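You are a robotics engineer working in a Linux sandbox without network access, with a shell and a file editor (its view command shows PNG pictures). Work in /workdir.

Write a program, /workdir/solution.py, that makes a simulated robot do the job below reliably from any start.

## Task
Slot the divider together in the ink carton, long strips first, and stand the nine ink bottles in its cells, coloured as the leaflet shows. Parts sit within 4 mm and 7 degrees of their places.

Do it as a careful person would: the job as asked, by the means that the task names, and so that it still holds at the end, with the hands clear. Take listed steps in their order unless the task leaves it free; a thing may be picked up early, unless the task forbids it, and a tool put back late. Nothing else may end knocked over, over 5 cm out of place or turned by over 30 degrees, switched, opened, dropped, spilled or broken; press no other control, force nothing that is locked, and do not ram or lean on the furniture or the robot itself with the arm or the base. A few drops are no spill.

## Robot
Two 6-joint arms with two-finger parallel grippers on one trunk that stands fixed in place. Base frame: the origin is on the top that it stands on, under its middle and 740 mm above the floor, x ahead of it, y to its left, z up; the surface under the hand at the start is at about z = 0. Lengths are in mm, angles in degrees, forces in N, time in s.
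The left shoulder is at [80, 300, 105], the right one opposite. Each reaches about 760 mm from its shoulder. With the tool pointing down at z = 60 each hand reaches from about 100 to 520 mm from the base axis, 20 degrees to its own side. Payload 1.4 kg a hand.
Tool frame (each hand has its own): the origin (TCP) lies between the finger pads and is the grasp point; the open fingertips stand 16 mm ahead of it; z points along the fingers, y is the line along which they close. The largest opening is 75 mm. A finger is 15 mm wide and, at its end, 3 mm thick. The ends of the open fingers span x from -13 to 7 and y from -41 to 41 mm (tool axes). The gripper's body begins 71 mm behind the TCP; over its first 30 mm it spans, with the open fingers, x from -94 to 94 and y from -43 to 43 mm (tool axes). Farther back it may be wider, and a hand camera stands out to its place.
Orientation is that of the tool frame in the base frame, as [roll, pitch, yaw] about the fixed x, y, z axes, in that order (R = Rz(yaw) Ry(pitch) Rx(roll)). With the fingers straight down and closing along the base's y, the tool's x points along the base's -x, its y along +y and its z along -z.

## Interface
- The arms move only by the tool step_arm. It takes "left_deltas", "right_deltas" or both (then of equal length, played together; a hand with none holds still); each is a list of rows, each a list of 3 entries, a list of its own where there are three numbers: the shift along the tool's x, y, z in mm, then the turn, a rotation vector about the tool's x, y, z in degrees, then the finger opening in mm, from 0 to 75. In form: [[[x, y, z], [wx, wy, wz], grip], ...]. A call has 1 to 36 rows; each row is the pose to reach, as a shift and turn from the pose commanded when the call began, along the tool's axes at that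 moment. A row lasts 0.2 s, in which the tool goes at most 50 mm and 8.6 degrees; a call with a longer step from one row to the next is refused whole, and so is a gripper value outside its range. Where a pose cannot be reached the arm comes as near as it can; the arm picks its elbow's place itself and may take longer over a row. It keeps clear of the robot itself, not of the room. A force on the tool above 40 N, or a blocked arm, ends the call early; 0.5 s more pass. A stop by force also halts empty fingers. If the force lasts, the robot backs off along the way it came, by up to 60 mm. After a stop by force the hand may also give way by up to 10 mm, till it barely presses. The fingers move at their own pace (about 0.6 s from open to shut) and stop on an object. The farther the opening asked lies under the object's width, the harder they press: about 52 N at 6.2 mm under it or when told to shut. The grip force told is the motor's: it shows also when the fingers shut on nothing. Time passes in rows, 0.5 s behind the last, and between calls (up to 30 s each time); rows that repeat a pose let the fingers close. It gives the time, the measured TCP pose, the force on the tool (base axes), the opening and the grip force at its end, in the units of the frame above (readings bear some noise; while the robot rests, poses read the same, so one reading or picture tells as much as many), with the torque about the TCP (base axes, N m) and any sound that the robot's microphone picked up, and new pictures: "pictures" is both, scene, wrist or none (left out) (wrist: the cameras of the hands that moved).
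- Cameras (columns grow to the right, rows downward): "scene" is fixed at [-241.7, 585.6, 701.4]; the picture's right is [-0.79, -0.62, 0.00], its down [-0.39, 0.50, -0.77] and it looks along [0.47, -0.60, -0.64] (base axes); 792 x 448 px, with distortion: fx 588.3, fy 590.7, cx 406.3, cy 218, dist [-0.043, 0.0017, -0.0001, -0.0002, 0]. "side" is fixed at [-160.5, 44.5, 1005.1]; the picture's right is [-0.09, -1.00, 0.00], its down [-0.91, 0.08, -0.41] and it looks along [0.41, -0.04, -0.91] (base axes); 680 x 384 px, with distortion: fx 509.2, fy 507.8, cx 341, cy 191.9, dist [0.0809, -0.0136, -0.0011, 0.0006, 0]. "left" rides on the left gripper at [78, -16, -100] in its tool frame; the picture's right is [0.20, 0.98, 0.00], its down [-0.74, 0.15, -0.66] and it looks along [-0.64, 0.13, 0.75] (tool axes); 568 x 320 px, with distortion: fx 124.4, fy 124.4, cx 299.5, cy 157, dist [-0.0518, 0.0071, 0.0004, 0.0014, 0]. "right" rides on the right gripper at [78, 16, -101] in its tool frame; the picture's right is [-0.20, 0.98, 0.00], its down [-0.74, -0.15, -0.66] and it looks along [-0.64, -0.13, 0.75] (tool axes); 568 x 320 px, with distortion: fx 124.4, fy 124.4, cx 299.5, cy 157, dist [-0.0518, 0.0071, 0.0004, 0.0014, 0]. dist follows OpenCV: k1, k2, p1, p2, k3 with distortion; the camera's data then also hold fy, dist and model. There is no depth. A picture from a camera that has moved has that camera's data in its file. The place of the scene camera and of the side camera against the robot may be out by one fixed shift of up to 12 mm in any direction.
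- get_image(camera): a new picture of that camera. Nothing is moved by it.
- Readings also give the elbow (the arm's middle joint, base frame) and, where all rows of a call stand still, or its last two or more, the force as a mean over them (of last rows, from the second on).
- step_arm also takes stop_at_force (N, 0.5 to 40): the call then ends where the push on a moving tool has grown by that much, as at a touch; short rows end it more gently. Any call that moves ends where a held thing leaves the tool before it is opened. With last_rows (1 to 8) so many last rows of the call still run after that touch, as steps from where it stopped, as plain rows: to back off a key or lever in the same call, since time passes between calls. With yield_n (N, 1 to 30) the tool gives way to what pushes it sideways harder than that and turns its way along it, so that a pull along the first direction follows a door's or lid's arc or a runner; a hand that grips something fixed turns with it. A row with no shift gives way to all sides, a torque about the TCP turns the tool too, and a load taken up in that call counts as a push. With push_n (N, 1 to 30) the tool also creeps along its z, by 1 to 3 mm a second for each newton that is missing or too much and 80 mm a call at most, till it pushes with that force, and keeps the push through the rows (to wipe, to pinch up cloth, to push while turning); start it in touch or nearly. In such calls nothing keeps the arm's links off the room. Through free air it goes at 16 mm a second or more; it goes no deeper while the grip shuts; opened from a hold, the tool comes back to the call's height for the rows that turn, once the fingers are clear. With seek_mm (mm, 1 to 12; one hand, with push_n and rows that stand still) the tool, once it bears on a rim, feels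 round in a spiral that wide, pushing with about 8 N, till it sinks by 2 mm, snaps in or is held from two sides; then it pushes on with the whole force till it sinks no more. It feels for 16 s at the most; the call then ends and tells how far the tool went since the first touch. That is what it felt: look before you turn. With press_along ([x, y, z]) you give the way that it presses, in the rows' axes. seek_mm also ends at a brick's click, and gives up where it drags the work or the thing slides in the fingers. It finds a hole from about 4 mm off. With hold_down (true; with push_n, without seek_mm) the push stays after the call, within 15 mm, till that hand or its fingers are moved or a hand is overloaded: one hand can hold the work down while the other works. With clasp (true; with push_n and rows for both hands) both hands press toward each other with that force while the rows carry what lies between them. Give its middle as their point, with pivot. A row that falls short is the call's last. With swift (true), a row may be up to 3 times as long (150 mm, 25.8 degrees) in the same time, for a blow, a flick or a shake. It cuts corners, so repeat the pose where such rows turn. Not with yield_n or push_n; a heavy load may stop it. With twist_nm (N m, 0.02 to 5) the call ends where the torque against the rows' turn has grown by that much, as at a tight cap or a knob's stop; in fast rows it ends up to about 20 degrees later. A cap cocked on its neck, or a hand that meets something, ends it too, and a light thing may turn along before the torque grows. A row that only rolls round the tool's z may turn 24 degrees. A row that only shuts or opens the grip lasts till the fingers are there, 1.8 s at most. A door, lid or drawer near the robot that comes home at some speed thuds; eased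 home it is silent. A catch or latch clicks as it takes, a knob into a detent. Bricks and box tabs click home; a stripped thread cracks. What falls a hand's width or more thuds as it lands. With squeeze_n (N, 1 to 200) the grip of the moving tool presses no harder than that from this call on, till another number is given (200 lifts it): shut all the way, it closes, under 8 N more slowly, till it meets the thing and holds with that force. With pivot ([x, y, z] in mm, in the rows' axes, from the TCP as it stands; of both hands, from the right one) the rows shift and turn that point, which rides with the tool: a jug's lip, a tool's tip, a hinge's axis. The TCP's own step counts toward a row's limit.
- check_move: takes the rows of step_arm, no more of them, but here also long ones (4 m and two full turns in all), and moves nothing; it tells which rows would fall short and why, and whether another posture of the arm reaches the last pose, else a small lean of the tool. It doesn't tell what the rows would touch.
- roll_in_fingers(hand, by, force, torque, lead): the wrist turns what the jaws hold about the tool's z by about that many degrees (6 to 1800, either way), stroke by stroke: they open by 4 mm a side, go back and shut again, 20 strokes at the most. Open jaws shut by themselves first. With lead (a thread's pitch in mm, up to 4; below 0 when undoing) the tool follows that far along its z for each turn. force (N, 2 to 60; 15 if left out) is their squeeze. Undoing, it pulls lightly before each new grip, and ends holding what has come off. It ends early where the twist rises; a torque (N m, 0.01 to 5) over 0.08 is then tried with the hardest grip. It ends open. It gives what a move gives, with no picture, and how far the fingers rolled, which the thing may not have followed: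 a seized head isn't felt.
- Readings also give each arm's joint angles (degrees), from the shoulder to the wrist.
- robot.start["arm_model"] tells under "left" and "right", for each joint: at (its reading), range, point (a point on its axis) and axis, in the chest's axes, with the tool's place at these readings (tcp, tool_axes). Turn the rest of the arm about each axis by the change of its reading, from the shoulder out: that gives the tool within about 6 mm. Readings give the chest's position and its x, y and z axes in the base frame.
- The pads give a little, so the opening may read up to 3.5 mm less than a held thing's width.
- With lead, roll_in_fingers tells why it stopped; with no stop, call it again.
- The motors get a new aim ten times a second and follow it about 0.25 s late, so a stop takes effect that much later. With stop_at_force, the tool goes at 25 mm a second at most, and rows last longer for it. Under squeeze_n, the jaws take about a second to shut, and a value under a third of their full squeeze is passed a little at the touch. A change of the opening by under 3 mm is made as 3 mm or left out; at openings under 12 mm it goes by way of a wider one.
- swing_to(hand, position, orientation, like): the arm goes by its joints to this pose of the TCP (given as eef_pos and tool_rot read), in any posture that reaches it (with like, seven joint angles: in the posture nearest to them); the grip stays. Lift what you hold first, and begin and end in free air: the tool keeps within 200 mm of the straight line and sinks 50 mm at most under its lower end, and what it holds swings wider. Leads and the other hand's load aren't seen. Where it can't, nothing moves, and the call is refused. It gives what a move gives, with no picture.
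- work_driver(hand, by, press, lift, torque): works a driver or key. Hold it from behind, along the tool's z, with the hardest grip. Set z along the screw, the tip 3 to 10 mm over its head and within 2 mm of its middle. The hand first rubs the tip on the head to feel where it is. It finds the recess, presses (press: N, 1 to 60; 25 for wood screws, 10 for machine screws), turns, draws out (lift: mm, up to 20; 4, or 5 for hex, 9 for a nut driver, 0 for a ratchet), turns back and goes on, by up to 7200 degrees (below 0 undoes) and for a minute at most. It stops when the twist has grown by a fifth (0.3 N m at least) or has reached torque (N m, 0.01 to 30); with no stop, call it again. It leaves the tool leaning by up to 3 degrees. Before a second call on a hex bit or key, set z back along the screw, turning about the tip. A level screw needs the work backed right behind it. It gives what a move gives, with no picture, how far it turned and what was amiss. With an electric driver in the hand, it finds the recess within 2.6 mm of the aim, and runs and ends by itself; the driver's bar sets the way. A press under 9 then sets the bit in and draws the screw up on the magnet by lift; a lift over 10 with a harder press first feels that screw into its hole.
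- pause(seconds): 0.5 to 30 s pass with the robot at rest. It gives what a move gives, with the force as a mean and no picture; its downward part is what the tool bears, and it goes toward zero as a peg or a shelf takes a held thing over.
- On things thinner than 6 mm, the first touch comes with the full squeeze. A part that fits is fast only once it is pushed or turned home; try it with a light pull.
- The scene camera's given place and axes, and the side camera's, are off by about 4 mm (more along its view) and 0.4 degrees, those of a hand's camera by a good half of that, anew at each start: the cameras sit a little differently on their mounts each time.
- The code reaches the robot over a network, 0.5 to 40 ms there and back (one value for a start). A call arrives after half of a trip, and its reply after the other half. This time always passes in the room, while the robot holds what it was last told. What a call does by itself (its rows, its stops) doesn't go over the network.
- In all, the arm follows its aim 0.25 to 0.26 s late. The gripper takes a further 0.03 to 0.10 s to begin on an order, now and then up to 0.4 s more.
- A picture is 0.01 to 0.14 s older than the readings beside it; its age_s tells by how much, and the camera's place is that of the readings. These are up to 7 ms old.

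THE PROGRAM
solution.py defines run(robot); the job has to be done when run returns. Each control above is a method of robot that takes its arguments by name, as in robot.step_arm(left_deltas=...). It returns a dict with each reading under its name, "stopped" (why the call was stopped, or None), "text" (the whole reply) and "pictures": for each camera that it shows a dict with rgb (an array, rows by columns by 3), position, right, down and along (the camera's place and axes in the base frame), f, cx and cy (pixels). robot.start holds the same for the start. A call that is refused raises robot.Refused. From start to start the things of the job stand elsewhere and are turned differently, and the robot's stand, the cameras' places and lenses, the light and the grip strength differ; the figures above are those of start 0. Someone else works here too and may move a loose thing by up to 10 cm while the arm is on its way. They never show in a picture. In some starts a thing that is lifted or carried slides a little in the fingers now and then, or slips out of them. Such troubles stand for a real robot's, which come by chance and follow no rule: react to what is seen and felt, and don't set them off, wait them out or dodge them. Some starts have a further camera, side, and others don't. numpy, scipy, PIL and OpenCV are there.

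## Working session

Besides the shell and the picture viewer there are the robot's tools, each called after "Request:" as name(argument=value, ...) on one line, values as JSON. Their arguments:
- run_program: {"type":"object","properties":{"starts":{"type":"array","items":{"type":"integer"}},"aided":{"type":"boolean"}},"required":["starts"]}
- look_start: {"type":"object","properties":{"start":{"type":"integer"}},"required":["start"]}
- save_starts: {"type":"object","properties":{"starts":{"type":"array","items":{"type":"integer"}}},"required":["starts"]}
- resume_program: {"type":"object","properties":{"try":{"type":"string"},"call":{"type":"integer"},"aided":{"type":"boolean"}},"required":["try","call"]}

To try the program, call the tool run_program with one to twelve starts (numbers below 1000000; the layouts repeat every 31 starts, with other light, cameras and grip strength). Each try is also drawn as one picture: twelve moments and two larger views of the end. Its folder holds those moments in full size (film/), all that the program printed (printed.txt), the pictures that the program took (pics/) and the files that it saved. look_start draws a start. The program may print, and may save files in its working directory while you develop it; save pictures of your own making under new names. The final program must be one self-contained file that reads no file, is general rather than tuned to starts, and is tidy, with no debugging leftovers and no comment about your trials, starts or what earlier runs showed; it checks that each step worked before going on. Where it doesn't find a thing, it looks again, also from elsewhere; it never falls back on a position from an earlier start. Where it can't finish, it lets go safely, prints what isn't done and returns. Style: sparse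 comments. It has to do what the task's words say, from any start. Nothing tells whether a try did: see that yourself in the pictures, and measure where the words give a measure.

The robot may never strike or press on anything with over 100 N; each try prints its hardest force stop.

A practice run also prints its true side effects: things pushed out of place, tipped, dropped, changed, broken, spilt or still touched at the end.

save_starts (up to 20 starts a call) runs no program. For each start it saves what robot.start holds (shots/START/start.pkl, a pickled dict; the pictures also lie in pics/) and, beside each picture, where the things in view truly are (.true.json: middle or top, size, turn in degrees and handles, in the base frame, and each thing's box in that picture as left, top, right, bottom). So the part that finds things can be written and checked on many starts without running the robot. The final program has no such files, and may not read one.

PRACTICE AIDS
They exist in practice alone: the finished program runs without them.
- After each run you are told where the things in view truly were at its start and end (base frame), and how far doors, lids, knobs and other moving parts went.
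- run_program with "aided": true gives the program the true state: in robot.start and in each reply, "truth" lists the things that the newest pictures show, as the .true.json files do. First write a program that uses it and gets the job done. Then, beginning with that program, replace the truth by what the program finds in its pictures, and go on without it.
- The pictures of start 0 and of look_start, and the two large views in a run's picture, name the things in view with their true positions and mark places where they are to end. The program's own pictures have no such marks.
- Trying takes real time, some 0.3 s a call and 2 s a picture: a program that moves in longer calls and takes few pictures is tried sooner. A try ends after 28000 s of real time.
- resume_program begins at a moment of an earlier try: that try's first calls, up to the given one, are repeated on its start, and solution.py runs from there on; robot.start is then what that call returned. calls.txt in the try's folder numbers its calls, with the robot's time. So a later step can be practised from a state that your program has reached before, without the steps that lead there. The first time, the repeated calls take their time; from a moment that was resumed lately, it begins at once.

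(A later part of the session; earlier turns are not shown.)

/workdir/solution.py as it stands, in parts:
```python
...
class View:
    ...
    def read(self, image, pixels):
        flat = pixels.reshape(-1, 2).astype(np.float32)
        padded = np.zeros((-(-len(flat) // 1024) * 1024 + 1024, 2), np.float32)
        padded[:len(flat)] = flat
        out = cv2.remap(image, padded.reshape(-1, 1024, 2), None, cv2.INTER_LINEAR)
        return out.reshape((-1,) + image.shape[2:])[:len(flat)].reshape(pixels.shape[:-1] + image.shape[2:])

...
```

```bash
cd /workdir/dev; cat src/07_job*
```

```text
# ---------------------------------------------------------------- how the parts are handled

STRIP_SEATS = ([pose((0, side * CELL_PITCH[1] / 2, CARD + STRIP_HEIGHT / 2)) for side in (-1, 1)]
               + [pose((side * CELL_PITCH[0] / 2, 0, CARD + STRIP_HEIGHT / 2), 90 * DEG * EZ) for side in (-1, 1)])
CELLS = [pose((*(CELL_PITCH * [k % 3 - 1, 1 - k // 3]), CARD)) for k in range(9)]
WALLS = [pose(turn=k * 90 * DEG * EZ) @ pose((0, (CARTON[1 - k % 2] - CARD) / 2, CARTON[2])) for k in range(4)]
FAR = np.radians([0.0, -12, 85, 75, 90, 0])
OUTLOOKS = [[(CARRY, 25, 0), (CARRY, 70, 0)], [(FAR, 50, 70), (FAR, 10, -70), (FAR, 0, 70)]]
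Part = namedtuple("Part", "kind holder seat")
Lift = namedtuple("Lift", "cost holder frames entry")
Plan = namedtuple("Plan", "cost arm carried part pick place")
NO_LIFT = Lift(np.inf, None, None, None)


def no_goal(arm, carried, solids, source):
    return NO_LIFT._replace(cost=0.0)


def tilt_cost(tilt):
    return 0.012 * abs(tilt - 15) + 0.4 * (tilt > 35)


class Entry:
    """A slanted way into a tight seat: one edge of the part dips in first, on the side that way points to."""

    def __init__(self, kind, seat, way):
        self.kind, self.seat, self.way = kind, seat, way
        self.edges = [seat[:3, 3] * [1, 1, 0] + sign * way * kind.span / 2 + CARD * EZ for sign in (1, -1)]
        self.sides = np.array([CARTON[2] - CARD if abs(edge @ way) > 60 else STRIP_HEIGHT for edge in self.edges])
        self.angle = np.arcsin((kind.lead + self.sides[1] - self.sides[0]) / kind.span)

    def frame(self, out, depth, share=1.0):
        """The part with a share of the slant, its first edge that deep and that far beyond touching the side."""
        angle = self.angle * share
        out += self.kind.play - max(depth, self.kind.dip) * np.tan(angle)
        shift = out * self.way + (self.sides[0] - depth) * EZ
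        return pose(self.edges[0] + shift, np.cross(EZ, self.way) * angle) @ pose(-self.edges[0]) @ self.seat

    def raised(self, height):
        return pose(height * EZ) @ self.seat

    def depths(self, frame):
        """How far the first and the second edge lie below the tops of their sides."""
        return self.sides + CARD - apply(frame @ inverse(self.seat), self.edges)[:, 2]


class Strip:
    """lead is how much deeper than the second edge the first one goes in, and gap how far from its side."""

    width, squeeze, wide, ajar, tracker = CARD, 18.0, 28.0, 20.0, Flutes
    play, lead, dip, gap, push, late_slant, slack = 1.0, 16.0, 8.0, 3.5, 1.5, 0.7, 3.5
    pick_heights, place_heights = [0, 22, 28, 58, 85], [0, 30, 60, 75, 90]
    fine, turns = ((2, 1.0, 2.5), (1, 1.2, 0.8)), np.array([0, np.pi])
    # A strip can rock in the stand's slot, which lets a stretched arm take it with the hand leaning.
    rocks = [(abs(angle) / 6, pose(-16 * EZ, angle * DEG * EX) @ pose(16 * EZ)) for angle in (0, -5.5, 5.5)]
    # The farther the hand sits toward -x, the less of the strip its camera sees.
    grasps = [(tilt_cost(tilt) + cost, grasp((x - 5 + tilt / 4, 0, 13), tilt * DEG))
              for tilt in (-25, -12, -6, 0, 10, 20, 30, 35, 40)
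              for x, cost in [(0, 0), (24, 0.5), (48, 0.7), (-24, 0.9), (-48, 2.5)]]

    def __init__(self, size):
        self.size, self.name, self.model, self.span = size, size + " strip", strip_model(size), STRIP_LENGTH[size]
        self.hover, self.leeway, self.tolerance = (5.0, [9.0, 1.4], 2.2) if size == "long" else (25.0, np.inf, np.inf)
        self.load = np.c_[grid(np.linspace(-1, 1, 7) * (self.span / 2 - 4), [0], [-17, 17]), np.full(14, 4.0)]

    def entries(self, seat):
        return [(0.0, Entry(self, seat, sign * seat[:3, 0])) for sign in (-1, 1)]

    def astray(self, view, frame):
        """How far the picture shows the part from this frame; None if it is not there."""
        clearness, aside = zigzag(view, self.span, frame)
        return aside * EY if clearness > (0.38 if self.size == "long" else 0.7) else None

    def leans(self, view, frame):
        """Whether the top edge shows at one of the open fingers rather than over the strip's foot."""
        (clearness, aside), y = max((zigzag(view, self.span, frame @ pose(y * EY)), y) for y in (-7, 0, 7))
        return clearness > 0.38 and abs(y + aside) > 4

    def firm(self, pinch):
        return True


class StripToPress(Strip):
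    """A strip in its seat, met from above by the shut fingertips."""

    wide, turns, pick_heights = 0.0, np.arange(4) * 90 * DEG, [0, 22, 45, 65, 85]
    grasps = [(tilt_cost(tilt), grasp((0, 0, STRIP_HEIGHT / 2 + 8), tilt * DEG)) for tilt in (0, 10, 20, 30)]


class Bottle:
    width, squeeze, wide, ajar, tracker = 2 * CAP_RADIUS, 45.0, 50.0, 36.0, Outline
    play, lead, dip, gap, push, late_slant, slack = 1.5, 10.0, 5.0, 4.5, 2.0, 0.0, 9.0
    pick_heights, place_heights = [0, 20, 40, 66, 92], [0, 27, 54, 73, 92]
    fine, hover, leeway, tolerance = ((0.9, 0.9, 2.0), (1.5, 1.5, 10)), 4.0, 1.7, [2.2, 2.8]
    turns = np.arange(24) * 15 * DEG
    grasps = [(tilt_cost(tilt), grasp((0, 0, 70), tilt * DEG)) for tilt in (-12, -6, 0, 6, 12, 22, 32, 42, 50)]
    load = np.c_[np.vstack([ring(12, 7, 8), ring(12, 40, 8)]), np.full(16, 8.0)]
    span = 2 * BOTTLE_RADIUS

    def __init__(self, ink):
        self.ink, self.name, self.model = ink, ink + " bottle", BOTTLES[ink]

    def entries(self, seat):
        """The cells are tight along y only and are filled from +y on; the camera judges distance least well."""
        options = [Entry(self, seat, way) for way in (-EY, EY)]
        return [(12 * entry.angle ** 2 + 2.0 * (entry.way[1] > 0 and entry.sides[0] == STRIP_HEIGHT)
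                 + 0.4 * seat[1, 0] ** 2, entry) for entry in options]

    def astray(self, view, frame):
        model = SeatedBottleModel(self.ink)
        free = fit(view, model, frame, np.diag(limits((3, 2, 4), (1, 1, 0.01)) ** 2))
        if free.support < 0.5 or free.count < 13 or between(frame, free.frame)[2] > 6:
            return None
        grounded = fit(view, model, frame, np.diag(limits((3, 3, 0.2), (0.2, 0.2, 0.01)) ** 2), free.frame)
        return between(frame, (grounded if grounded.support > 0.5 else free).frame)[:3] * [1, 1, 0]

    def firm(self, pinch):
        """A bottle that is pinched at the very top of its cap swings at any touch."""
        return pinch[2] < BOTTLE_HEIGHT - 1.5 and abs(pinch[0]) < 8


class BottleByCap(Bottle):
    """A fallen bottle, taken so that it can be stood up."""

    wide = 44.0
    grasps = [(0.3 * (tilt < 0), grasp((0, 0, 70), tilt * DEG)) for tilt in (-63, -55, -40, -22, 0, 22, 40, 55, 63)]


class BottleByBody(Bottle):
    """A fallen bottle, taken so that it can be laid down another way round."""

    width, wide = 38.5, 62.0
    grasps = [(abs(tilt - 90) / 60 + 0.5 * (z < 30), grasp((0, 0, z), sign * tilt * DEG))
              for tilt in range(54, 127, 18) for sign in (1, -1) for z in (30, 14)]


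class BottleToDrag(Bottle):
    """A fallen bottle that lies too close to something to be taken; the fingertips go astride its top."""

    wide, turns = 24.0, [0.0]
    grasps = [(abs(tilt - 90) / 60 + abs(roll) / 40,
               grasp((-28 * sign, 0, 25), sign * tilt * DEG) @ pose(turn=(roll + 90 - 90 * sign) * DEG * EZ))
              for tilt in range(50, 131, 20) for sign in (1, -1) for roll in (-30, -15, 0, 15, 30)]

    def dragged(self, frame):
        return pose(-9 * EZ) @ frame


class Wall:
    """A wall of the carton, by which the carton is drawn along the table; the fingertips go astride it."""

    name, wide, load, turns, pick_heights = "carton", 16.0, None, [0.0], [0, 22, 40, 66, 85]
    grasps = [(tilt_cost(tilt), grasp((0, 0, -3), tilt * DEG) @ pose(turn=turn * EZ))
              for tilt in (-12, 0, 12, 25) for turn in (0, np.pi)]

    def dragged(self, frame):
        return frame @ pose((self.wide - CARD) / 2 * EY)


# ---------------------------------------------------------------- the job

class Job:
    def __init__(self, robot):
        self.robot, self.scene = robot, Scene(robot)
        self.slots, self.strips, self.chart, self.filled = [0, 1, 2, 3], [], (), 0
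        self.arm, self.held, self.carried, self.tracker = None, None, None, None
        self.way_out, self.level, self.drift, self.stale, self.under_way = [], 0, np.zeros(3), True, False
        self.firm, self.balked, self.tried, self.touch_ups, self.shifts, self.flaws = True, False, Counter(), 0, 0, []
        self.right = -500.0  # The hands keep out of the room beyond this y, where nothing of the job stands.

    # ---- getting about

    def obstacles(self, arm, without=None):
        scene = self.scene
        self.right = min([self.right] + [thing.value[1] - 200 for thing in scene.things + [without] if thing])
        solids = [TABLE, *POLE] + [box((-900, -1500, 0), (x, y, 1500)) for x, y in [(-130, 1500), (1500, self.right)]]
        if scene.leaflet is not None:
            sheet = on_sheet([-900, 215], [-5, 300])
            solids += placed([hull(np.vstack([sheet, sheet * [0, 1, 1] + 300 * EX])),
                              box((170, -1500, 0), (900, 1500, 1500))], scene.leaflet)
        if without and without is scene.stand:
            solids += placed(stand_model(self.slots[1:]).solids, without.frame)
        return solids + [solid for thing in scene.things if thing is not without for solid in thing.bulk()]

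    def travel(self, posture):
        arm, self.way_out = self.arm, []
        spheres = hand_spheres(arm, arm.opening)
        if self.held:
            spheres = np.vstack([spheres, np.c_[apply(self.carried, self.held.load[:, :3]), self.held.load[:, 3]]])
        arm.follow(route(arm, posture, spheres, self.obstacles(arm)), 30.0, True)

    def use(self, arm):
        if self.arm not in (None, arm):
            self.travel(PARKED)
        self.arm = arm

    def postures(self, holder, frames):
        postures, room = self.arm.solve(holder.frame @ np.asarray(frames) @ inverse(self.carried))
        if room.min() < -1 * DEG:
            raise Failed("the place is out of the %s arm's reach" % self.arm.name)
        return postures

    def glide(self, holder, frames, pace, learn=True):
        self.arm.follow(self.postures(holder, frames), pace, learn)

    def steer(self, holder, frame, shift, turn, **options):
        return self.arm.steer(holder.frame @ frame, self.carried, limits(shift, turn), **options)

    def approach(self, lift):
        """Goes to the top of a lift, looks about, and notes the way back out of it."""
        holder, self.level = lift.holder, len(lift.frames) - 1
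        self.travel(self.postures(holder, lift.frames[-1:])[0])
        _, down, ahead = apply(inverse(self.arm.camera()), [*holder.value[:2], 0])
        if holder.name in INKS and not self.held and abs(down) > 1.15 * ahead:
            # A hand that is swung far out has the bottle in its picture only from lower down.
            self.descend(lift, 2, 15.0)
        view = self.check(holder, 20) if holder in self.scene.things else self.look()
        self.scene.spot_bottles(view)
        self.way_out = self.postures(holder, lift.frames)
        return view

    def descend(self, lift, level, pace):
        self.way_out = self.postures(lift.holder, lift.frames)
        self.arm.follow(self.way_out[level:self.level][::-1], pace, True)
        self.level = level

    def hover(self, plan, opening):
        self.use(plan.arm)
        self.carried, plan.arm.grip = plan.carried, opening
        return self.approach(plan.pick)

    def withdraw(self):
        """Rises straight up at first, then along the lift that the hand came down."""
        arm, way, self.way_out = self.arm, self.way_out, []
        heights = [arm.tool(posture)[2, 3] - arm.frame[2, 3] for posture in way]
        above = [k for k, height in enumerate(heights) if height > 10]
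        if above:
            posture, room = arm.solve(pose(heights[above[0]] * EZ) @ arm.frame)
            arm.follow([posture if room > 0 else way[above[0]]], 7.0)
        if above[1:]:
            arm.follow(way[above[1:]], 15.0, arm.aim_known)

    # ---- looking

    def survey(self):
        """Looks over the table from more and more places, till all that is needed has been found."""
        scene = self.scene
        if self.arm:
            self.travel(PARKED)
        for arm in scene.arms:
            arm.follow([np.r_[arm.posture[0], CARRY[1:]], PARKED], 35.0)
        scene.views, views = [], [scene.look(eye) for eye in scene.cameras + scene.arms]
        for outlooks in OUTLOOKS:
            for arm in scene.arms:
                for posture, heading, roll in outlooks:
                    goal = posture + np.radians([heading, 0, 0, 0, 0, roll])
                    arm.follow([np.r_[arm.posture[0], CARRY[1:5], arm.posture[5]], goal], 35.0, True)
                    views.append(scene.look(arm))
                arm.follow([np.r_[arm.posture[0], CARRY[1:]], PARKED], 35.0, True)
            scene.digest(views)
            views = []
            self.chart = max(scene.charts, key=scene.charts.get, default=())
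            found = scene.carton and scene.stand and not scene.carton.lost and not scene.stand.lost
            if found and scene.chart_known and not self.missing():
                break
        if not (found and self.chart):
            raise Failed("the carton, the stand or the leaflet is nowhere to be seen")
        self.stale = False
        if scene.upset and self.missing():
            for _ in self.inspect():
                if not self.missing():
                    break

    def inspect(self, *parts):
        """Pictures, one by one, from above these parts and then above the carton's middle, with either hand."""
        arms = sorted(self.scene.arms, key=lambda arm: arm is not self.arm)
        for arm, part in itertools.product(arms, [*parts, Part(Bottle(INKS[0]), self.scene.carton, pose(20 * EZ))]):
            plan = self.plan(part, no_goal, [arm])
            if plan:
                yield self.hover(plan, 75.0)

    def measure(self, kind, seat):
        """How far a picture, from here or else from elsewhere, shows the part from its seat; None if none shows it."""
        scene = self.scene
        scene.carton.awaited = placed(kind.model.solids, seat, 1.0)
        others = self.inspect(Part(kind, scene.carton, seat))
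        for view in itertools.chain([self.check(scene.carton, np.inf, True)], others):
            itself = nearest(scene.bottles, (scene.carton.frame @ seat)[:2, 3], 30)
            scene.prepare(view, itself)
            off = kind.astray(view, inverse(view.frame) @ scene.carton.frame @ seat)
            if off is not None:
                scene.forget(itself)
                scene.upset = False
                return off
            scene.upset = True
        return None

    def missing(self):
        wanted = Counter(self.chart[self.filled + isinstance(self.held, Bottle):])
        return wanted - Counter(bottle.name for bottle in self.scene.bottles)
< truncated lines 302-489 >
...eturn None
        others = [solid for solid in self.obstacles(self.scene.arms[0], carton) if solid is not TABLE]
        points = grid(*[np.linspace(-0.5, 0.5, 17) * side for side in CARTON[:2]], [15])
        for wall, length in itertools.product(WALLS, range(12, 37, 4)):
            rest = Thing(carton.name, carton.model, carton.value + length * (carton.frame @ wall)[:3, 1])
            rest.contents, gain = carton.contents, self.room(rest)[0] - self.room(carton)[0]
            if gain > 6 and gap_to(others, apply(rest.frame, points), 0.0) > 0:
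                options.append((0.2 * length - min(gain, 22), wall, rest))
        for _, wall, rest in sorted(options, key=lambda option: option[0]):
            plan = self.plan(Part(Wall(), carton, wall), goal)
            if plan:
                self.shifts += 1
                return plan
        return None

    def to_table(self):
        """The best way to put the held part on any bare spot of the table."""
        arm, kind = self.arm, self.held
        seat = pose(STRIP_HEIGHT / 2 * EZ * isinstance(kind, Strip))
        lifts = [self.plan_lift(arm, Part(kind, standing(INKS[0], place), seat), self.carried, self.obstacles(arm))
                 for place in self.scene.spots(arm)]
        return min(lifts, key=lambda lift: lift.cost, default=NO_LIFT)

    def replan(self, kind, target):
        """The way on for the part that is held; if it hangs loose, by way of the table."""
        for way, goal in self.goals(kind, target)[::1 if self.firm else -1]:
            if type(way) is type(self.held):
                place = goal(self.arm, self.carried, self.obstacles(self.arm), None)
                if place.cost < np.inf:
                    return place
        place = self.to_table() if isinstance(kind, Bottle) else NO_LIFT
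        if place.cost < np.inf:
            return place
        raise Failed("there is no way on for the %s" % kind.name)

    # ---- taking and placing

    def reach(self, plan, opening):
        """Brings the open fingers to the part."""
        arm, kind, holder, frames = plan.arm, plan.part.kind, plan.part.holder, plan.pick.frames
        self.tried[arm, plan.carried.tobytes()] += 1
        self.hover(plan, opening)
        hold = self.carried, opening - 4, kind.load, self.obstacles(arm, holder)
        if rate(arm, holder.frame @ frames[None], *hold)[0] == np.inf:
            raise Failed("the way to the %s is no longer free" % kind.name)
        self.descend(plan.pick, 1, 15.0)
        self.check(holder, 14, holder is self.scene.carton)
        self.steer(holder, frames[1], 3.0, 2.0)
        self.descend(plan.pick, 0, 8.0)
        self.check(holder, 8, holder is self.scene.carton or isinstance(holder, Fallen))
        self.steer(holder, frames[0], (1.5, 1.0, 1.3), (1, 1.5, 1.2))
        self.way_out = self.postures(holder, frames)

    def drag(self, plan):
        (kind, thing, seat), rest = plan.part, plan.place.holder
        shift = rest.value - thing.value
        self.reach(plan, kind.wide)
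        rest.value = thing.value + shift
        way = [kind.dragged(thing.frame_at(value) @ seat) for value in np.linspace(thing.value, rest.value, 6)]
        self.glide(thing, inverse(thing.frame) @ way, 4.0, False)
        thing.value, self.way_out = rest.value, self.postures(rest, plan.place.frames)
        self.scene.loosen(thing, thing.doubt / 4)
        self.withdraw()
        self.scene.spot_bottles(self.check(self.scene.carton, np.inf, True))

    def grip(self, kind, frame):
        """Shuts the fingers on the part at this frame; they centre it between them."""
        arm = self.arm
        away = between(self.carried, inverse(arm.frame) @ frame)
        arm.set_grip(0.0, squeeze_n=kind.squeeze)
        if not max(kind.width - 4.5, 1.5) < arm.opening < max(kind.width + 1, 6):
            raise Failed("the %s is not between the fingers" % kind.name)
        self.held, self.carried, self.tracker = kind, nudged(self.carried, away * [1, 0, 1, 0, 1, 0]), None
        self.scene.carton.awaited, self.balked = [], False

    def take(self, plan):
        holder = plan.part.holder
        self.reach(plan, plan.part.kind.wide)
        self.grip(plan.part.kind, holder.frame @ plan.pick.frames[0])
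        self.under_way, self.tried = True, Counter()
        if holder is self.scene.stand:
            holder.model = stand_model(self.slots[1:])
            self.slots.pop(0)
        else:
            self.scene.forget(holder)
        self.look()
        self.withdraw()
        return plan.place

    def depths(self, entry):
        self.check(self.scene.carton, 20, True)
        return entry.depths(inverse(self.scene.carton.frame) @ self.arm.frame @ self.carried)

    def check_hold(self):
        if not (self.firm or self.balked):
            self.balked = True
            raise Failed("the %s has slid between the fingers" % self.held.name)

    def enter(self, entry):
        """Dips the first edge in, lays it against its side, and goes on down till the second edge is in too."""
        kind, carton = self.held, self.scene.carton
        gap, dip, push = kind.gap, kind.dip, kind.push
        for _ in range(3):
            self.check(carton, 15)
            self.check_hold()
            self.steer(carton, entry.frame(-gap, -5), (1.3, 1.3, 2.5), (1.2, 0.8, 1.2))
            dipped = entry.frame(-gap, dip)
            self.glide(carton, [dipped], 3.0)
            self.steer(carton, dipped, (2.0, 2.0, 1.2), 1.5, tries=2, learn=False)
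            if self.depths(entry)[0] > 0.6 * dip:
                self.steer(carton, dipped, (2.0, 1.5, 1.4), (1.5, 1.0, 1.5), tries=2, learn=False)
                deep = kind.lead + 3.5
                way = [entry.frame(push, 1.15 * dip), entry.frame(push + 2.5, deep),
                       entry.frame(push + 3.5, deep + max(entry.sides[0] - entry.sides[1], 0), kind.late_slant)]
                self.glide(carton, way, 2.0, False)
                self.drift += entry.way
                if self.depths(entry).min() > (deep - kind.lead * kind.late_slant) * 0.45:
                    return
                NOTE('second edge caught') #DEV
                self.glide(carton, [entry.frame(0, kind.lead - 2), entry.frame(0, dip)], 3.0, False)
                push, dip = push + 1.5, dip + 1.5
            else:
                NOTE('first edge caught') #DEV
                gap += 1.0
            self.glide(carton, [entry.frame(-gap, -5)], 4.0, False)
        self.firm = False
        raise Failed("the %s has caught on an edge" % kind.name)

    def insert(self, place):
        kind, carton, entry = self.held, place.holder, place.entry
        self.approach(place)
        self.check_hold()
        self.glide(carton, [*place.frames[-2:-1], entry.frame(-kind.gap, -5)], 10.0)
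        self.enter(entry)
        self.glide(carton, [entry.frame(-kind.play, kind.lead + 3.5, 0), entry.raised(kind.hover)], 3.0, False)
        self.deposit(entry)

    def centre(self, kind, seat, off):
        """Takes a part that stands well off its place in the carton, and sets it down again."""
        carton = self.scene.carton
        plan = self.plan(Part(kind, carton, seat), self.into(kind, seat))
        if plan:
            pick = plan.place._replace(frames=pose(off) @ plan.place.frames)
            self.reach(plan._replace(pick=pick), kind.ajar + 6)
            self.grip(kind, carton.frame @ pick.frames[0])
            self.deposit(plan.place.entry)

    def deposit(self, entry):
        kind, lead = self.held, np.zeros(2)
        for _ in range(3):
            off = self.settle(entry, lead)
            if np.linalg.norm(off[:2] / kind.leeway) < 1:
                break
            lead = np.clip(lead - 0.6 * off[:2], -3, 3)
        if off[2] > kind.slack:
            raise Failed("the %s does not go down" % kind.name)
        self.let_go(kind.ajar)
        for _ in range(3 * (kind.name == "long strip")):
            if not kind.leans(self.look(), inverse(self.arm.mount) @ self.carried):
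                break
            NOTE('leans') #DEV
            # Shutting the fingers stands it up again.
            self.grip(kind, self.arm.frame @ self.carried)
            self.let_go(kind.ajar)

    def settle(self, entry, lead):
        """Lines the part up over its seat and sets it down, aiming off by lead; tells how far off the seat it ends."""
        kind, carton = self.held, self.scene.carton
        if self.offset(entry)[2] < kind.hover / 2:
            self.glide(carton, [entry.raised(kind.hover)], 3.0, False)
        self.check(carton, 10, True)
        self.steer(carton, entry.raised(kind.hover), *kind.fine, tries=4, learn=False)
        for _ in range(3):
            self.glide(carton, [entry.seat @ pose((*lead, -1.5))], 4.0, False)
            self.check(carton, 20, True)
            if not 1.5 < self.offset(entry)[2] < 12:
                break
        return self.offset(entry)

    def offset(self, entry):
        return between(self.scene.carton.frame @ entry.seat, self.arm.frame @ self.carried)[:3]

    def lower(self, most):
        """Lowers the hand till something bears it."""
        arm, start = self.arm, self.arm.frame
        for depth in np.arange(5, most, 5.0):
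            posture, room = arm.solve(pose(-depth * EZ) @ start)
            if room < -1 * DEG:
                break
            arm.follow([posture], 5.0)
            if arm.frame[2, 3] > start[2, 3] - depth + 4.5:
                break

    def set_down(self, place):
        self.approach(place)
        self.descend(place, 1, 12.0)
        self.lower(45)
        self.let_go(self.held.wide)
        self.under_way = False
        self.withdraw()
        self.scene.spot_bottles(self.look())
        self.stale = bool(self.missing())

    def press(self, kind, seat):
        """Pushes a strip down into its slots."""
        carton = self.scene.carton
        plan = self.plan(Part(StripToPress(kind.size), carton, seat), no_goal)
        if plan:
            self.hover(plan, 0.0)
            self.descend(plan.pick, 2, 12.0)
            self.check(carton, 15)
            self.steer(carton, plan.pick.frames[2], 1.2, 2.0)
            self.lower(55)
            self.withdraw()

    def let_go(self, opening):
        """A strip may rock as the fingers part, so they stay close to it at first."""
        kind, self.held = self.held, None
        if isinstance(kind, Strip):
            self.arm.set_grip(CARD + 3)
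        self.arm.set_grip(opening)

    def recover(self):
        """Brings the hand back up into free air, and looks the table over again if that is needed."""
        arm, scene = self.arm, self.scene
        if self.held:
            arm.note(self.robot.pause(seconds=1.0))
            if arm.opening < 0.5 * self.held.width:
                self.held, self.stale, scene.upset = None, True, True
                for bottle in scene.bottles:
                    bottle.score = 0.0
        if arm:
            if not self.held and arm.grip == 0:
                self.let_go(Bottle.ajar)
            self.withdraw()
        for arm in scene.arms:
            if not arm.aim_known:
                arm.restate_aim()
        if self.stale:
            self.survey()

    def advance(self, kind, seat):
        """Does the next thing that brings a part of this kind to its seat; True once it is seen there."""
        self.recover()
        if self.held or not self.under_way:
            plan = None if self.held else self.make_room() or self.choose(kind, seat)
            if plan and isinstance(plan.part.kind, (BottleToDrag, Wall)):
                self.drag(plan)
            else:
                place = self.take(plan) if plan else self.replan(kind, seat)
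                (self.insert if place.entry else self.set_down)(place)
            return False
        off = self.measure(kind, seat)
        if off is None and kind.name == "short strip":
            self.press(kind, seat)
            off = self.measure(kind, seat)
        astray = off is not None and np.linalg.norm(off[:2] / kind.tolerance) > 1
        if astray and self.touch_ups < (2 if np.linalg.norm(off) < 3 else 6):
            self.touch_ups += 1
            self.centre(kind, seat, off)
            return False
        # The long strips stand loose till a short one locks them.
        if len(self.strips) < 3 and any(self.measure(Strip(size), at) is None for size, at in self.strips):
            raise Stuck("a long strip has fallen over in the carton")
        self.under_way, self.touch_ups = False, 0
        if off is None:
            raise Failed("the %s is not in its seat" % kind.name)
        if np.linalg.norm(off) > 4:
            self.flaws.append("a %s stands %.1f mm off its place" % (kind.name, np.linalg.norm(off)))
        return True

    def put(self, kind, seat):
        """Seats a part, starting over from wherever a try goes wrong."""
        scene, troubles = self.scene, Counter()
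        for _ in range(24):
            try:
                if self.advance(kind, seat):
                    scene.upset = not all(bottle.round for bottle in scene.bottles)
                    return
            except (Failed, self.robot.Refused) as trouble:
                NOTE(trouble) #DEV
                troubles[str(trouble)] += 1
                if troubles[str(trouble)] == 4:
                    break
        raise Stuck("; ".join(troubles))

    def work(self):
        scene = self.scene
        for (size, _), seat in zip(STAND_SLOTS, STRIP_SEATS):
            self.put(Strip(size), seat)
            self.strips.append((size, seat))
            scene.carton.model = carton_model(self.strips)
        for ink, cell in zip(self.chart, CELLS):
            self.put(Bottle(ink), cell)
            scene.carton.contents += [solid._replace(hue=ink) for solid in placed(BOTTLE_BULK, cell)]
            self.filled += 1

    def clear_away(self):
        """Lets go of whatever is still held, on something that bears it, and parks the hand."""
        troubles, self.stale = (Failed, self.robot.Refused), False
        with contextlib.suppress(*troubles):
            self.recover()
            place = self.to_table() if self.held else NO_LIFT
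            if place.cost < np.inf:
                self.set_down(place)
        with contextlib.suppress(*troubles):
            if self.held:
                self.way_out = [self.arm.posture]
                self.lower(300)
                self.let_go(self.held.wide)
                self.withdraw()
            if self.arm:
                self.travel(PARKED)


def run(robot):
    job = Job(robot)
    try:
        job.work()
    except Stuck as trouble:
        job.flaws.append("%d of the 4 strips and %d of the 9 bottles are not in place (%s)"
                         % (4 - len(job.strips), 9 - job.filled, trouble))
    job.clear_away()
    if job.flaws:
        print("Not done: %s." % "; ".join(job.flaws))
    else:
        print("Done: the divider is built and the nine bottles stand in their cells.")
```

```bash
cd /workdir/dev; sed -n 300,400p src/07_job.py; sed -n 500,535p ../runs/046_start409/trace.txt | cut -c1-200
```

```text
        wanted = Counter(self.chart[self.filled + isinstance(self.held, Bottle):])
        return wanted - Counter(bottle.name for bottle in self.scene.bottles)

    def look(self):
        """A picture from the working hand, which also tells how the part now sits between the fingers."""
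        arm, kind, scene = self.arm, self.held, self.scene
        view = scene.look(arm)
        if kind:
            if arm.opening < 0.5 * kind.width:
                raise Failed("the %s has slipped out" % kind.name)
            scene.prepare(view)
            guess = inverse(arm.mount) @ self.carried
            self.tracker = self.tracker or kind.tracker(view, kind, guess)
            frame, match = self.tracker.find(view, guess, apply(inverse(self.carried), 8 * EZ))
            self.last = match, self.carried, frame, view.in_front #DEV
            if match > 0.55:
                self.carried = arm.mount @ frame
            self.firm = match > 0.55 and kind.firm(apply(inverse(self.carried), 8 * EZ))
            view.hand = view.hand + placed(kind.model.solids, inverse(arm.mount) @ self.carried, 2.0)
        return view

    def check(self, thing, leeway, may_be_hidden=False):
        """Measures where the thing stands before the hand; fails if that is not as expected."""
        scene, view = self.scene, self.look()
        if thing.name in INKS:
            scene.observe(view, scene.carton, scene.carton.value, 0.7)
        before = inverse(view.frame) @ thing.frame
        scene.loosen(thing, thing.jitter)
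        found = scene.locate(view, thing, (0, 25) if may_be_hidden else (0, 25, 120))
        if not (found or may_be_hidden or thing is scene.stand and scene.turn_about(view, thing)):
            thing.lost = self.stale = True
            if thing.name in INKS:
                scene.forget(thing)
                scene.upset = True
                scene.spot_bottles(view)
                self.stale = bool(self.missing())
            raise Failed("the %s is no longer there" % thing.name)
        levers = [1, 1, 1, 60, 60, 60 * (thing.name not in INKS)]
        moved = np.linalg.norm(between(before, inverse(view.frame) @ thing.frame) * levers)
        self.out = moved #DEV
        if moved > leeway:
            raise Failed("the %s has moved" % thing.name)
        return view

    # ---- planning

    def plan_lift(self, arm, part, carried, solids):
        kind, frame = part.kind, part.holder.frame
        rocks = kind.rocks if part.holder is self.scene.stand else [(0.0, np.eye(4))]
        seats = [frame @ part.seat @ rock @ pose(turn=turn * EZ) for _, rock in rocks for turn in kind.turns]
        frames, costs = best_columns(arm, seats, kind.pick_heights, carried, kind.wide, kind.load, solids)
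        costs += np.repeat([cost for cost, _ in rocks], len(kind.turns))
        if isinstance(part.holder, Fallen):
            # Nothing else may get between the fingers as they shut.
            for opening in np.arange(kind.width + 3, kind.wide - 3, 7.0):
                costs[rate(arm, frames[:, :1], carried, opening, None, solids) == np.inf] = np.inf
        return Lift(costs.min(), part.holder, inverse(frame) @ frames[costs.argmin()], None)

    def into(self, kind, target):
        """A goal: for an arm and its grasp, the best way down into a seat in the carton."""
        def goal(arm, carried, solids, source):
            carton = self.scene.carton
            hold = carried, kind.ajar, kind.load, solids + carton.bulk() * (source is carton)
            seats = [target @ pose(turn=turn * EZ) for turn in kind.turns]
            frames, costs = best_columns(arm, carton.frame @ seats, kind.place_heights, *hold)
            options = [(costs[k] + cost + 0.15 * entry.way @ self.drift, k, entry)
                       for k in np.flatnonzero(costs < np.inf) for cost, entry in kind.entries(seats[k])]
            if not options:
                return NO_LIFT
            slanted = [[entry.frame(0, kind.lead), entry.frame(-kind.gap, -5)] for _, _, entry in options]
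            totals = 0.5 * rate(arm, carton.frame @ np.array(slanted), *hold) + [option[0] for option in options]
            _, k, entry = options[totals.argmin()]
            return Lift(totals.min(), carton, inverse(carton.frame) @ frames[k], entry)
        return goal

    def aside(self, kind, upright, onward):
        """A goal: the best way to set a bottle on the table so that the onward goal can be reached from there."""
        @functools.cache
        def rests(arm):
            places = self.scene.spots(arm)
            if upright:
                return [standing(kind.ink, place) for place in places]
            return [Fallen(kind.ink, place, np.arctan2(*(arm.points[0, :2] - place)[::-1]) + turn * DEG)
                    for place in places[:5] for turn in (0, -40, 40, -75, 75)]

        @functools.cache
        def next_plan(rest):
            return self.plan(Part((Bottle if upright else BottleByCap)(kind.ink), rest, np.eye(4)), onward)

        def goal(arm, carried, solids, source):
            lifts = [self.plan_lift(arm, Part(kind, rest, np.eye(4)), carried, solids) for rest in rests(arm)]
            lifts = [lift._replace(cost=lift.cost + rank / len(lifts)) for rank, lift in enumerate(lifts)]
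            usable = (lift for lift in sorted(lifts, key=lambda lift: lift.cost)
                      if lift.cost < np.inf and next_plan(lift.holder))
            return min(itertools.islice(usable, 2), key=lambda lift: lift.cost + next_plan(lift.holder).cost,
                       default=NO_LIFT)
        return goal

    def into_open(self, kind):
        """A goal: the best straight way along which to drag a fallen bottle to where there is room round it."""
        bare, spine = functools.cache(self.scene.bare), np.outer([12, 30, 48, 66], EZ)
 743   pic 124 carton out 0.4 sup 0.98 n 85 surp 1 at 321.9 187.1 -93.2 | rel 51.7 -1.5 2.8 -0.4 1.3 44.8 | true-est -1.3 -1.4 2.7 tilt 1
 743     settled -2.0 -0.1 -1.2
 744       go#368 rows 2 err 0.3 0.4 1.4 | -0.1 -0.4 0.1 -0.2 -0.1 -0.2 F 3.5 -2.7 1.1
 746   pic 125 held 0.72 -0.2 0.0 0.2 -0.0 0.0 0.0 w 27.0 
 746   pic 125 carton out 0.4 sup 0.96 n 82 surp 1 at 321.7 187.4 -93.2 | rel 52.7 0.7 9.3 0.2 -0.3 45.0 | true-est -0.4 -1.8 2.2 tilt 1
 746     steer 0.8 0.3 0.8 1.3 0.1 -0.3 -0.0
 747       go#370 rows 2 err -0.7 0.2 -0.7 | -0.0 0.0 0.1 0.1 -0.1 -0.2 F 1.0 1.8 4.4
 748   pic 126 held 0.62 -0.4 -0.1 -0.0 0.0 0.2 -0.0 w 27.0 
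 749   pic 126 carton out 0.7 sup 0.98 n 82 surp 1 at 321.4 186.9 -93.3 | rel 52.7 0.1 1.8 -0.1 0.4 44.9 | true-est -0.7 -1.5 2.7 tilt 1
 749     settled -0.2 0.3 -2.2
 751     grip (36.0,) 36.0
 752       go#374 rows 7 err 2.0 -1.1 1.8 | -0.0 0.0 -0.2 -0.3 -0.0 0.0 F -0.1 0.3 -4.6
 753       go#375 rows 7 err 3.3 -0.3 0.2 | -0.0 0.0 0.1 -0.8 0.4 -0.1 F -3.5 3.4 -4.6
 754   pic 127 carton out 1.8 sup 0.91 n 74 surp 1 at 321.5 187.1 -93.3 | rel l(-0.7 -24.1 25.0)0 s(-26.0 -0.4 25.0)0 l(-0.2 23.0 25.0)1 s(25.1 -0.7 25.0)0
 754 CHECK True pic 127 0.92 33 -0.6 0.1 0.3 off -0.8 0.2
 761 PLAN red  call 376 right cost 3.2 tilt 42 x -5 pick 15 place 165 way [-0. -1. -0.] angle 9 Thing [ 306.3 -210.4   -0. ]
 765       go#377 rows 15 err -1.4 1.2 2.3 | -0.2 -0.6 -0.1 0.0 0.2 -0.4 F 3.2 0.9 3.7
 767       go#378 rows 10 err -0.5 0.4 1.3 | 0.3 -0.3 -0.0 0.0 0.5 0.8 F 2.7 0.8 3.0
 768   pic 128 red out 2.3 sup 0.98 n 55 surp 3 at 306.3 -209.5 -1.0 | rel -1.1 -0.4 92.3 0.2 -0.2 14.5
 770       go#380 rows 7 err 0.2 0.2 -3.5 | -0.7 0.7 0.2 -0.4 -1.3 -0.7 F -0.5 0.1 3.4
 771   pic 129 red out 1.7 sup 1.00 n 59 surp 6 at 307.2 -208.7 -1.1 | rel -1.9 -0.5 17.0 0.3 0.8 15.9
 772       go#382 rows 1 err -0.2 0.0 0.4 | -0.3 -0.2 0.1 -0.0 -0.5 -0.1 F 2.2 -0.6 1.6
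 772     steer 0.2 -0.7 0.5 0.6 0.3 -0.2 0.1
 773       go#383 rows 5 err -1.9 0.3 -3.2 | 0.5 0.7 -0.1 0.5 0.4 0.2 F -0.7 -2.8 2.1
 773   pic 130 red out 0.9 sup 0.93 n 57 surp 5 at 308.2 -208.6 -1.3 | rel -3.5 -0.4 -2.4 -0.5 0.9 15.3
 774       go#385 rows 1 err 0.6 0.3 0.2 | 0.0 0.0 0.0 -0.2 -0.0 0.0 F 0.7 0.4 2.3
 774     steer 0.9 1.3 0.3 -0.5 -0.4 -0.0 0.1
 776     grip (0.0,) 25.8
 776   pic 131 held 0.92 1.3 -0.2 -0.9 0.0 -1.1 0.0 w 25.8 
 778       go#389 rows 5 err -3.6 -1.6 -3.8 | -0.0 0.1 0.3 0.7 -0.0 -0.0 F 0.4 -0.9 -5.3
 780       go#390 rows 8 err -2.8 0.6 -5.9 | 0.1 0.4 0.5 0.3 -0.3 0.1 F -2.9 0.6 -6.0
 784       go#391 rows 20 err -7.6 1.7 -3.2 | 0.7 0.4 -0.3 0.6 -0.3 -0.0 F -6.0 -11.5 -6.1
 784   pic 132 held 0.90 -0.4 -0.1 -0.0 -0.0 0.3 -0.0 w 25.8 
 787 NOTE the carton is no longer there
 795       go#395 rows 27 err -0.6 -0.9 -0.5 | 0.6 -0.3 0.3 -0.3 1.5 1.5 F 2.8 0.3 2.3
 796       go#396 rows 1 err -0.1 -0.6 -2.3 | 0.1 0.5 0.2 0.1 -0.1 0.1 F -1.4 2.0 0.8
```

```bash
cd /workdir; grep -n "#DEV\|NOTE(\|truth\|open(\|pickle\|TRACE" solution.py | head; awk 'length>120' solution.py | wc -l; python -c "import ast;ast.parse(open('solution.py').read())"; python -m pyflakes solution.py 2>&1 | head
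```

```text
1714:    def into_open(self, kind):
1762:                (to_drag, self.into_open(to_drag)), (kind, seat), (kind, upright)]
0
python3.13: No module named pyflakes
```

```bash
cd /workdir/dev; sed -n 541,600p ../runs/046_start409/trace.txt | cut -c1-200; PYTHONPATH=.:$PYTHONPATH python see.py 046_start409 2 1.6 0,0,568,320 132r 147r 2>&1 | tail -3
```

```text
 811       go#409 rows 10 err 0.2 1.0 -0.4 | 0.2 -0.1 0.2 -0.4 0.3 0.6 F 1.6 -1.5 0.9
 815       go#411 rows 18 err 2.4 -0.4 0.9 | 0.1 0.7 -0.6 0.1 -0.0 0.4 F 1.1 1.3 -4.2
 835 SURVEY [303.56 256.26 -77.14] [344.04 366.75 -99.57] [464.   201.92] [('bgrgygrgb', 3.0)] g2(81,-91)0.89 b2(276,-45)0.93
 860 NOTE replan firm True to red 360.0 -140.0 0.0
 876       go#412 rows 13 err -1.9 2.4 0.1 | -0.1 -0.1 0.0 0.1 -1.2 -0.0 F 1.1 -1.0 3.4
 876   pic 141 held 0.90 1.1 0.1 -0.0 -0.0 -0.9 -0.0 w 25.8 
 880       go#414 rows 9 err 0.7 -0.5 -0.3 | 0.1 0.3 -0.3 0.2 0.4 0.0 F -0.8 -0.9 3.5
 881       go#415 rows 2 err 0.3 0.1 0.2 | 0.0 0.2 -0.2 0.2 0.0 -0.0 F -1.0 0.1 2.2
 881       go#416 rows 2 err 0.2 0.1 1.2 | 0.0 -0.1 -0.1 0.1 0.0 -0.0 F -1.0 1.3 3.2
 882       go#417 rows 2 err -0.8 -0.5 0.2 | 0.0 -0.2 0.0 0.2 0.0 -0.0 F -1.8 1.3 3.1
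 883       go#418 rows 2 err -0.3 -0.2 0.2 | 0.0 -0.1 -0.0 0.1 0.0 -0.0 F -0.8 0.5 2.0
 884       go#419 rows 2 err 1.7 0.8 3.1 | -0.0 -0.2 -0.3 -0.1 0.0 -0.0 F 0.1 0.5 4.1
 884       go#420 rows 2 err 4.5 2.3 7.9 | -0.0 -0.6 -0.4 -0.8 0.0 -0.0 F 0.1 -0.4 6.2
 884     lowered to 367.5 -137.4 -2.4
 886     grip (50.0,) 49.9
 887       go#423 rows 6 err 1.4 0.7 2.1 | 0.0 -0.2 0.0 -0.4 0.0 0.0 F -0.4 0.1 -3.6
 888       go#424 rows 7 err 1.1 1.5 3.1 | -0.0 -0.4 0.1 -0.7 -0.4 -0.2 F 1.1 -0.1 -4.8
 897 PLAN red  call 425 left cost 4.0 tilt 32 x -3 pick -60 place 135 way [-0. -1. -0.] angle 9 Thing [ 361.4 -137.9   -0. ]
 901       go#426 rows 13 err 0.1 -1.6 2.0 | 0.0 -0.4 -0.2 -0.2 0.7 0.9 F -0.1 0.0 -4.0
 904       go#428 rows 23 err 0.8 -3.2 0.6 | -0.1 -0.2 0.6 -1.1 -0.6 -0.3 F -7.2 11.1 -6.2
 905   pic 143 red out 6.7 sup 1.00 n 54 surp 1 at 361.2 -138.4 -0.1 | rel 0.4 -2.2 86.9 -0.4 0.2 -60.5
 907       go#430 rows 7 err -0.4 -1.3 -3.7 | 0.1 0.7 -0.5 0.2 0.2 0.4 F 7.3 -10.0 1.5
 908   pic 144 red out 2.1 sup 0.98 n 56 surp 4 at 361.2 -138.2 -0.2 | rel -2.1 0.6 16.4 0.2 0.7 -59.5
 908       go#432 rows 1 err 0.2 -0.1 -1.0 | 0.0 -0.1 0.3 -0.4 0.0 -0.2 F -0.6 1.9 -3.7
 908     steer 0.5 1.2 -0.1 -1.6 0.4 0.1 -0.2
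 909       go#433 rows 5 err 0.0 -2.3 0.4 | -0.0 0.2 -0.4 -0.1 -0.3 0.5 F 6.8 -10.4 2.2
 909   pic 145 red out 0.5 sup 1.00 n 59 surp 4 at 361.0 -137.6 -0.4 | rel -0.7 -2.9 0.8 -0.6 0.1 -59.6
 910       go#435 rows 1 err -0.4 0.3 0.4 | 0.0 -0.1 0.0 0.1 -0.0 0.2 F 1.8 -2.6 -1.7
 910     steer 0.7 -0.5 -0.7 0.6 0.0 0.2 -0.6
 912     grip (0.0,) 25.8
 912   pic 146 held 0.93 1.7 0.1 -2.2 0.0 -1.4 -0.0 w 25.8 
 914       go#439 rows 5 err -0.6 0.9 -1.8 | 0.0 0.3 -0.3 0.5 0.0 0.0 F -7.6 11.0 -4.5
 915       go#440 rows 7 err 1.4 -1.3 1.5 | 0.0 1.7 -3.5 1.8 0.4 0.4 F -6.5 9.2 -6.2
 922       go#442 rows 27 err -0.6 -1.3 0.2 | -0.3 -0.6 0.2 -0.2 -0.8 0.3 F 1.8 -1.0 3.2
 922   pic 147 held 0.79 0.2 0.3 -0.1 0.1 -0.2 -0.0 w 25.8 
 925 NOTE the carton is no longer there
 933       go#445 rows 22 err 1.0 1.6 -2.0 | 0.5 0.2 0.4 -0.6 1.0 0.1 F -1.7 -1.7 -5.0
 934       go#446 rows 1 err -0.5 0.2 0.5 | -0.0 -0.5 0.2 -0.2 0.2 0.1 F 0.5 -2.2 -5.4
 935       go#447 rows 1 err -2.4 0.9 -0.2 | -0.1 -0.4 0.2 0.3 0.0 0.4 F 0.8 1.4 1.2
 939       go#452 rows 11 err -2.8 -1.0 -0.1 | -0.3 -0.2 0.1 0.3 -1.1 -0.2 F -0.7 2.7 -3.0
 942       go#454 rows 10 err 1.7 -1.8 0.4 | -0.3 -0.1 0.1 -0.6 0.1 0.4 F 1.1 2.2 -3.2
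 946       go#456 rows 18 err -0.4 0.9 0.6 | -0.0 0.0 -0.2 0.1 0.1 -0.6 F 1.2 -1.2 0.4
 948       go#457 rows 11 err 1.1 2.5 2.4 | -0.0 -0.1 -0.3 -0.3 -0.9 -1.0 F -2.4 -2.5 -2.3
 951       go#459 rows 10 err -0.2 -3.7 -1.7 | -0.2 0.1 0.2 0.8 0.2 0.3 F 2.0 -1.2 0.3
 955       go#461 rows 18 err 4.9 -1.7 5.5 | 0.1 -0.3 -0.7 -0.9 -0.1 -0.1 F 0.2 1.5 -1.3
 969 SURVEY [321.2  186.76 -93.42] [343.8  367.23 -99.66] [464.   201.92] [('bgrgygrgb', 3.0)] g2(81,-90)0.89 b2(275,-45)0.93
 969 NOTE replan firm True to carton 321.2 186.8 -1.6
 979       go#462 rows 11 err 0.5 0.4 1.6 | -0.2 -0.3 -0.1 -0.2 -0.2 -0.4 F 3.9 -0.2 3.2
 980   pic 156 held 0.93 -0.2 0.2 0.0 0.0 0.1 -0.0 w 25.8 
 980   pic 156 carton out 1.1 sup 0.93 n 111 surp 1 at 321.4 186.8 -93.5 | rel -52.6 -46.7 97.5 0.0 -0.4 104.8 | true-est -0.9 -1.0 1.0 tilt 2
 983       go#464 rows 7 err -3.3 1.1 -0.1 | -0.0 -0.6 0.2 0.7 -0.2 -0.2 F 1.8 -0.4 3.1
 984   pic 157 held 0.91 -0.4 0.0 0.1 0.1 0.3 -0.0 w 25.8 
 984   pic 157 carton out 1.7 sup 0.90 n 109 surp 1 at 321.9 186.0 -93.4 | rel -54.8 -48.6 57.3 5.5 -7.2 104.5 | true-est 0.6 0.1 1.6 tilt 7
 985       go#466 rows 1 err 0.6 -0.6 -2.5 | 0.3 0.8 0.0 -0.1 0.3 0.1 F 1.1 1.6 1.3
 985     steer 1.0 -0.7 0.0 -2.4 0.3 0.6 -0.4
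 986       go#467 rows 5 err 0.2 0.4 0.1 | -0.0 0.2 -0.1 0.1 0.1 0.2 F 3.1 -0.6 2.9
 986     steer 0.3 0.2 0.5 0.1 0.1 0.1 0.2
 986   pic 158 held 0.91 0.3 0.0 -0.1 0.1 -0.2 0.0 w 25.8 
 986   pic 158 carton out 1.3 sup 0.97 n 114 surp 2 at 321.4 186.1 -93.3 | rel -53.3 -42.2 48.6 6.3 -8.0 105.0 | true-est -0.2 -1.6 1.4 tilt 7
 986     depths 4.5 -5.6
```

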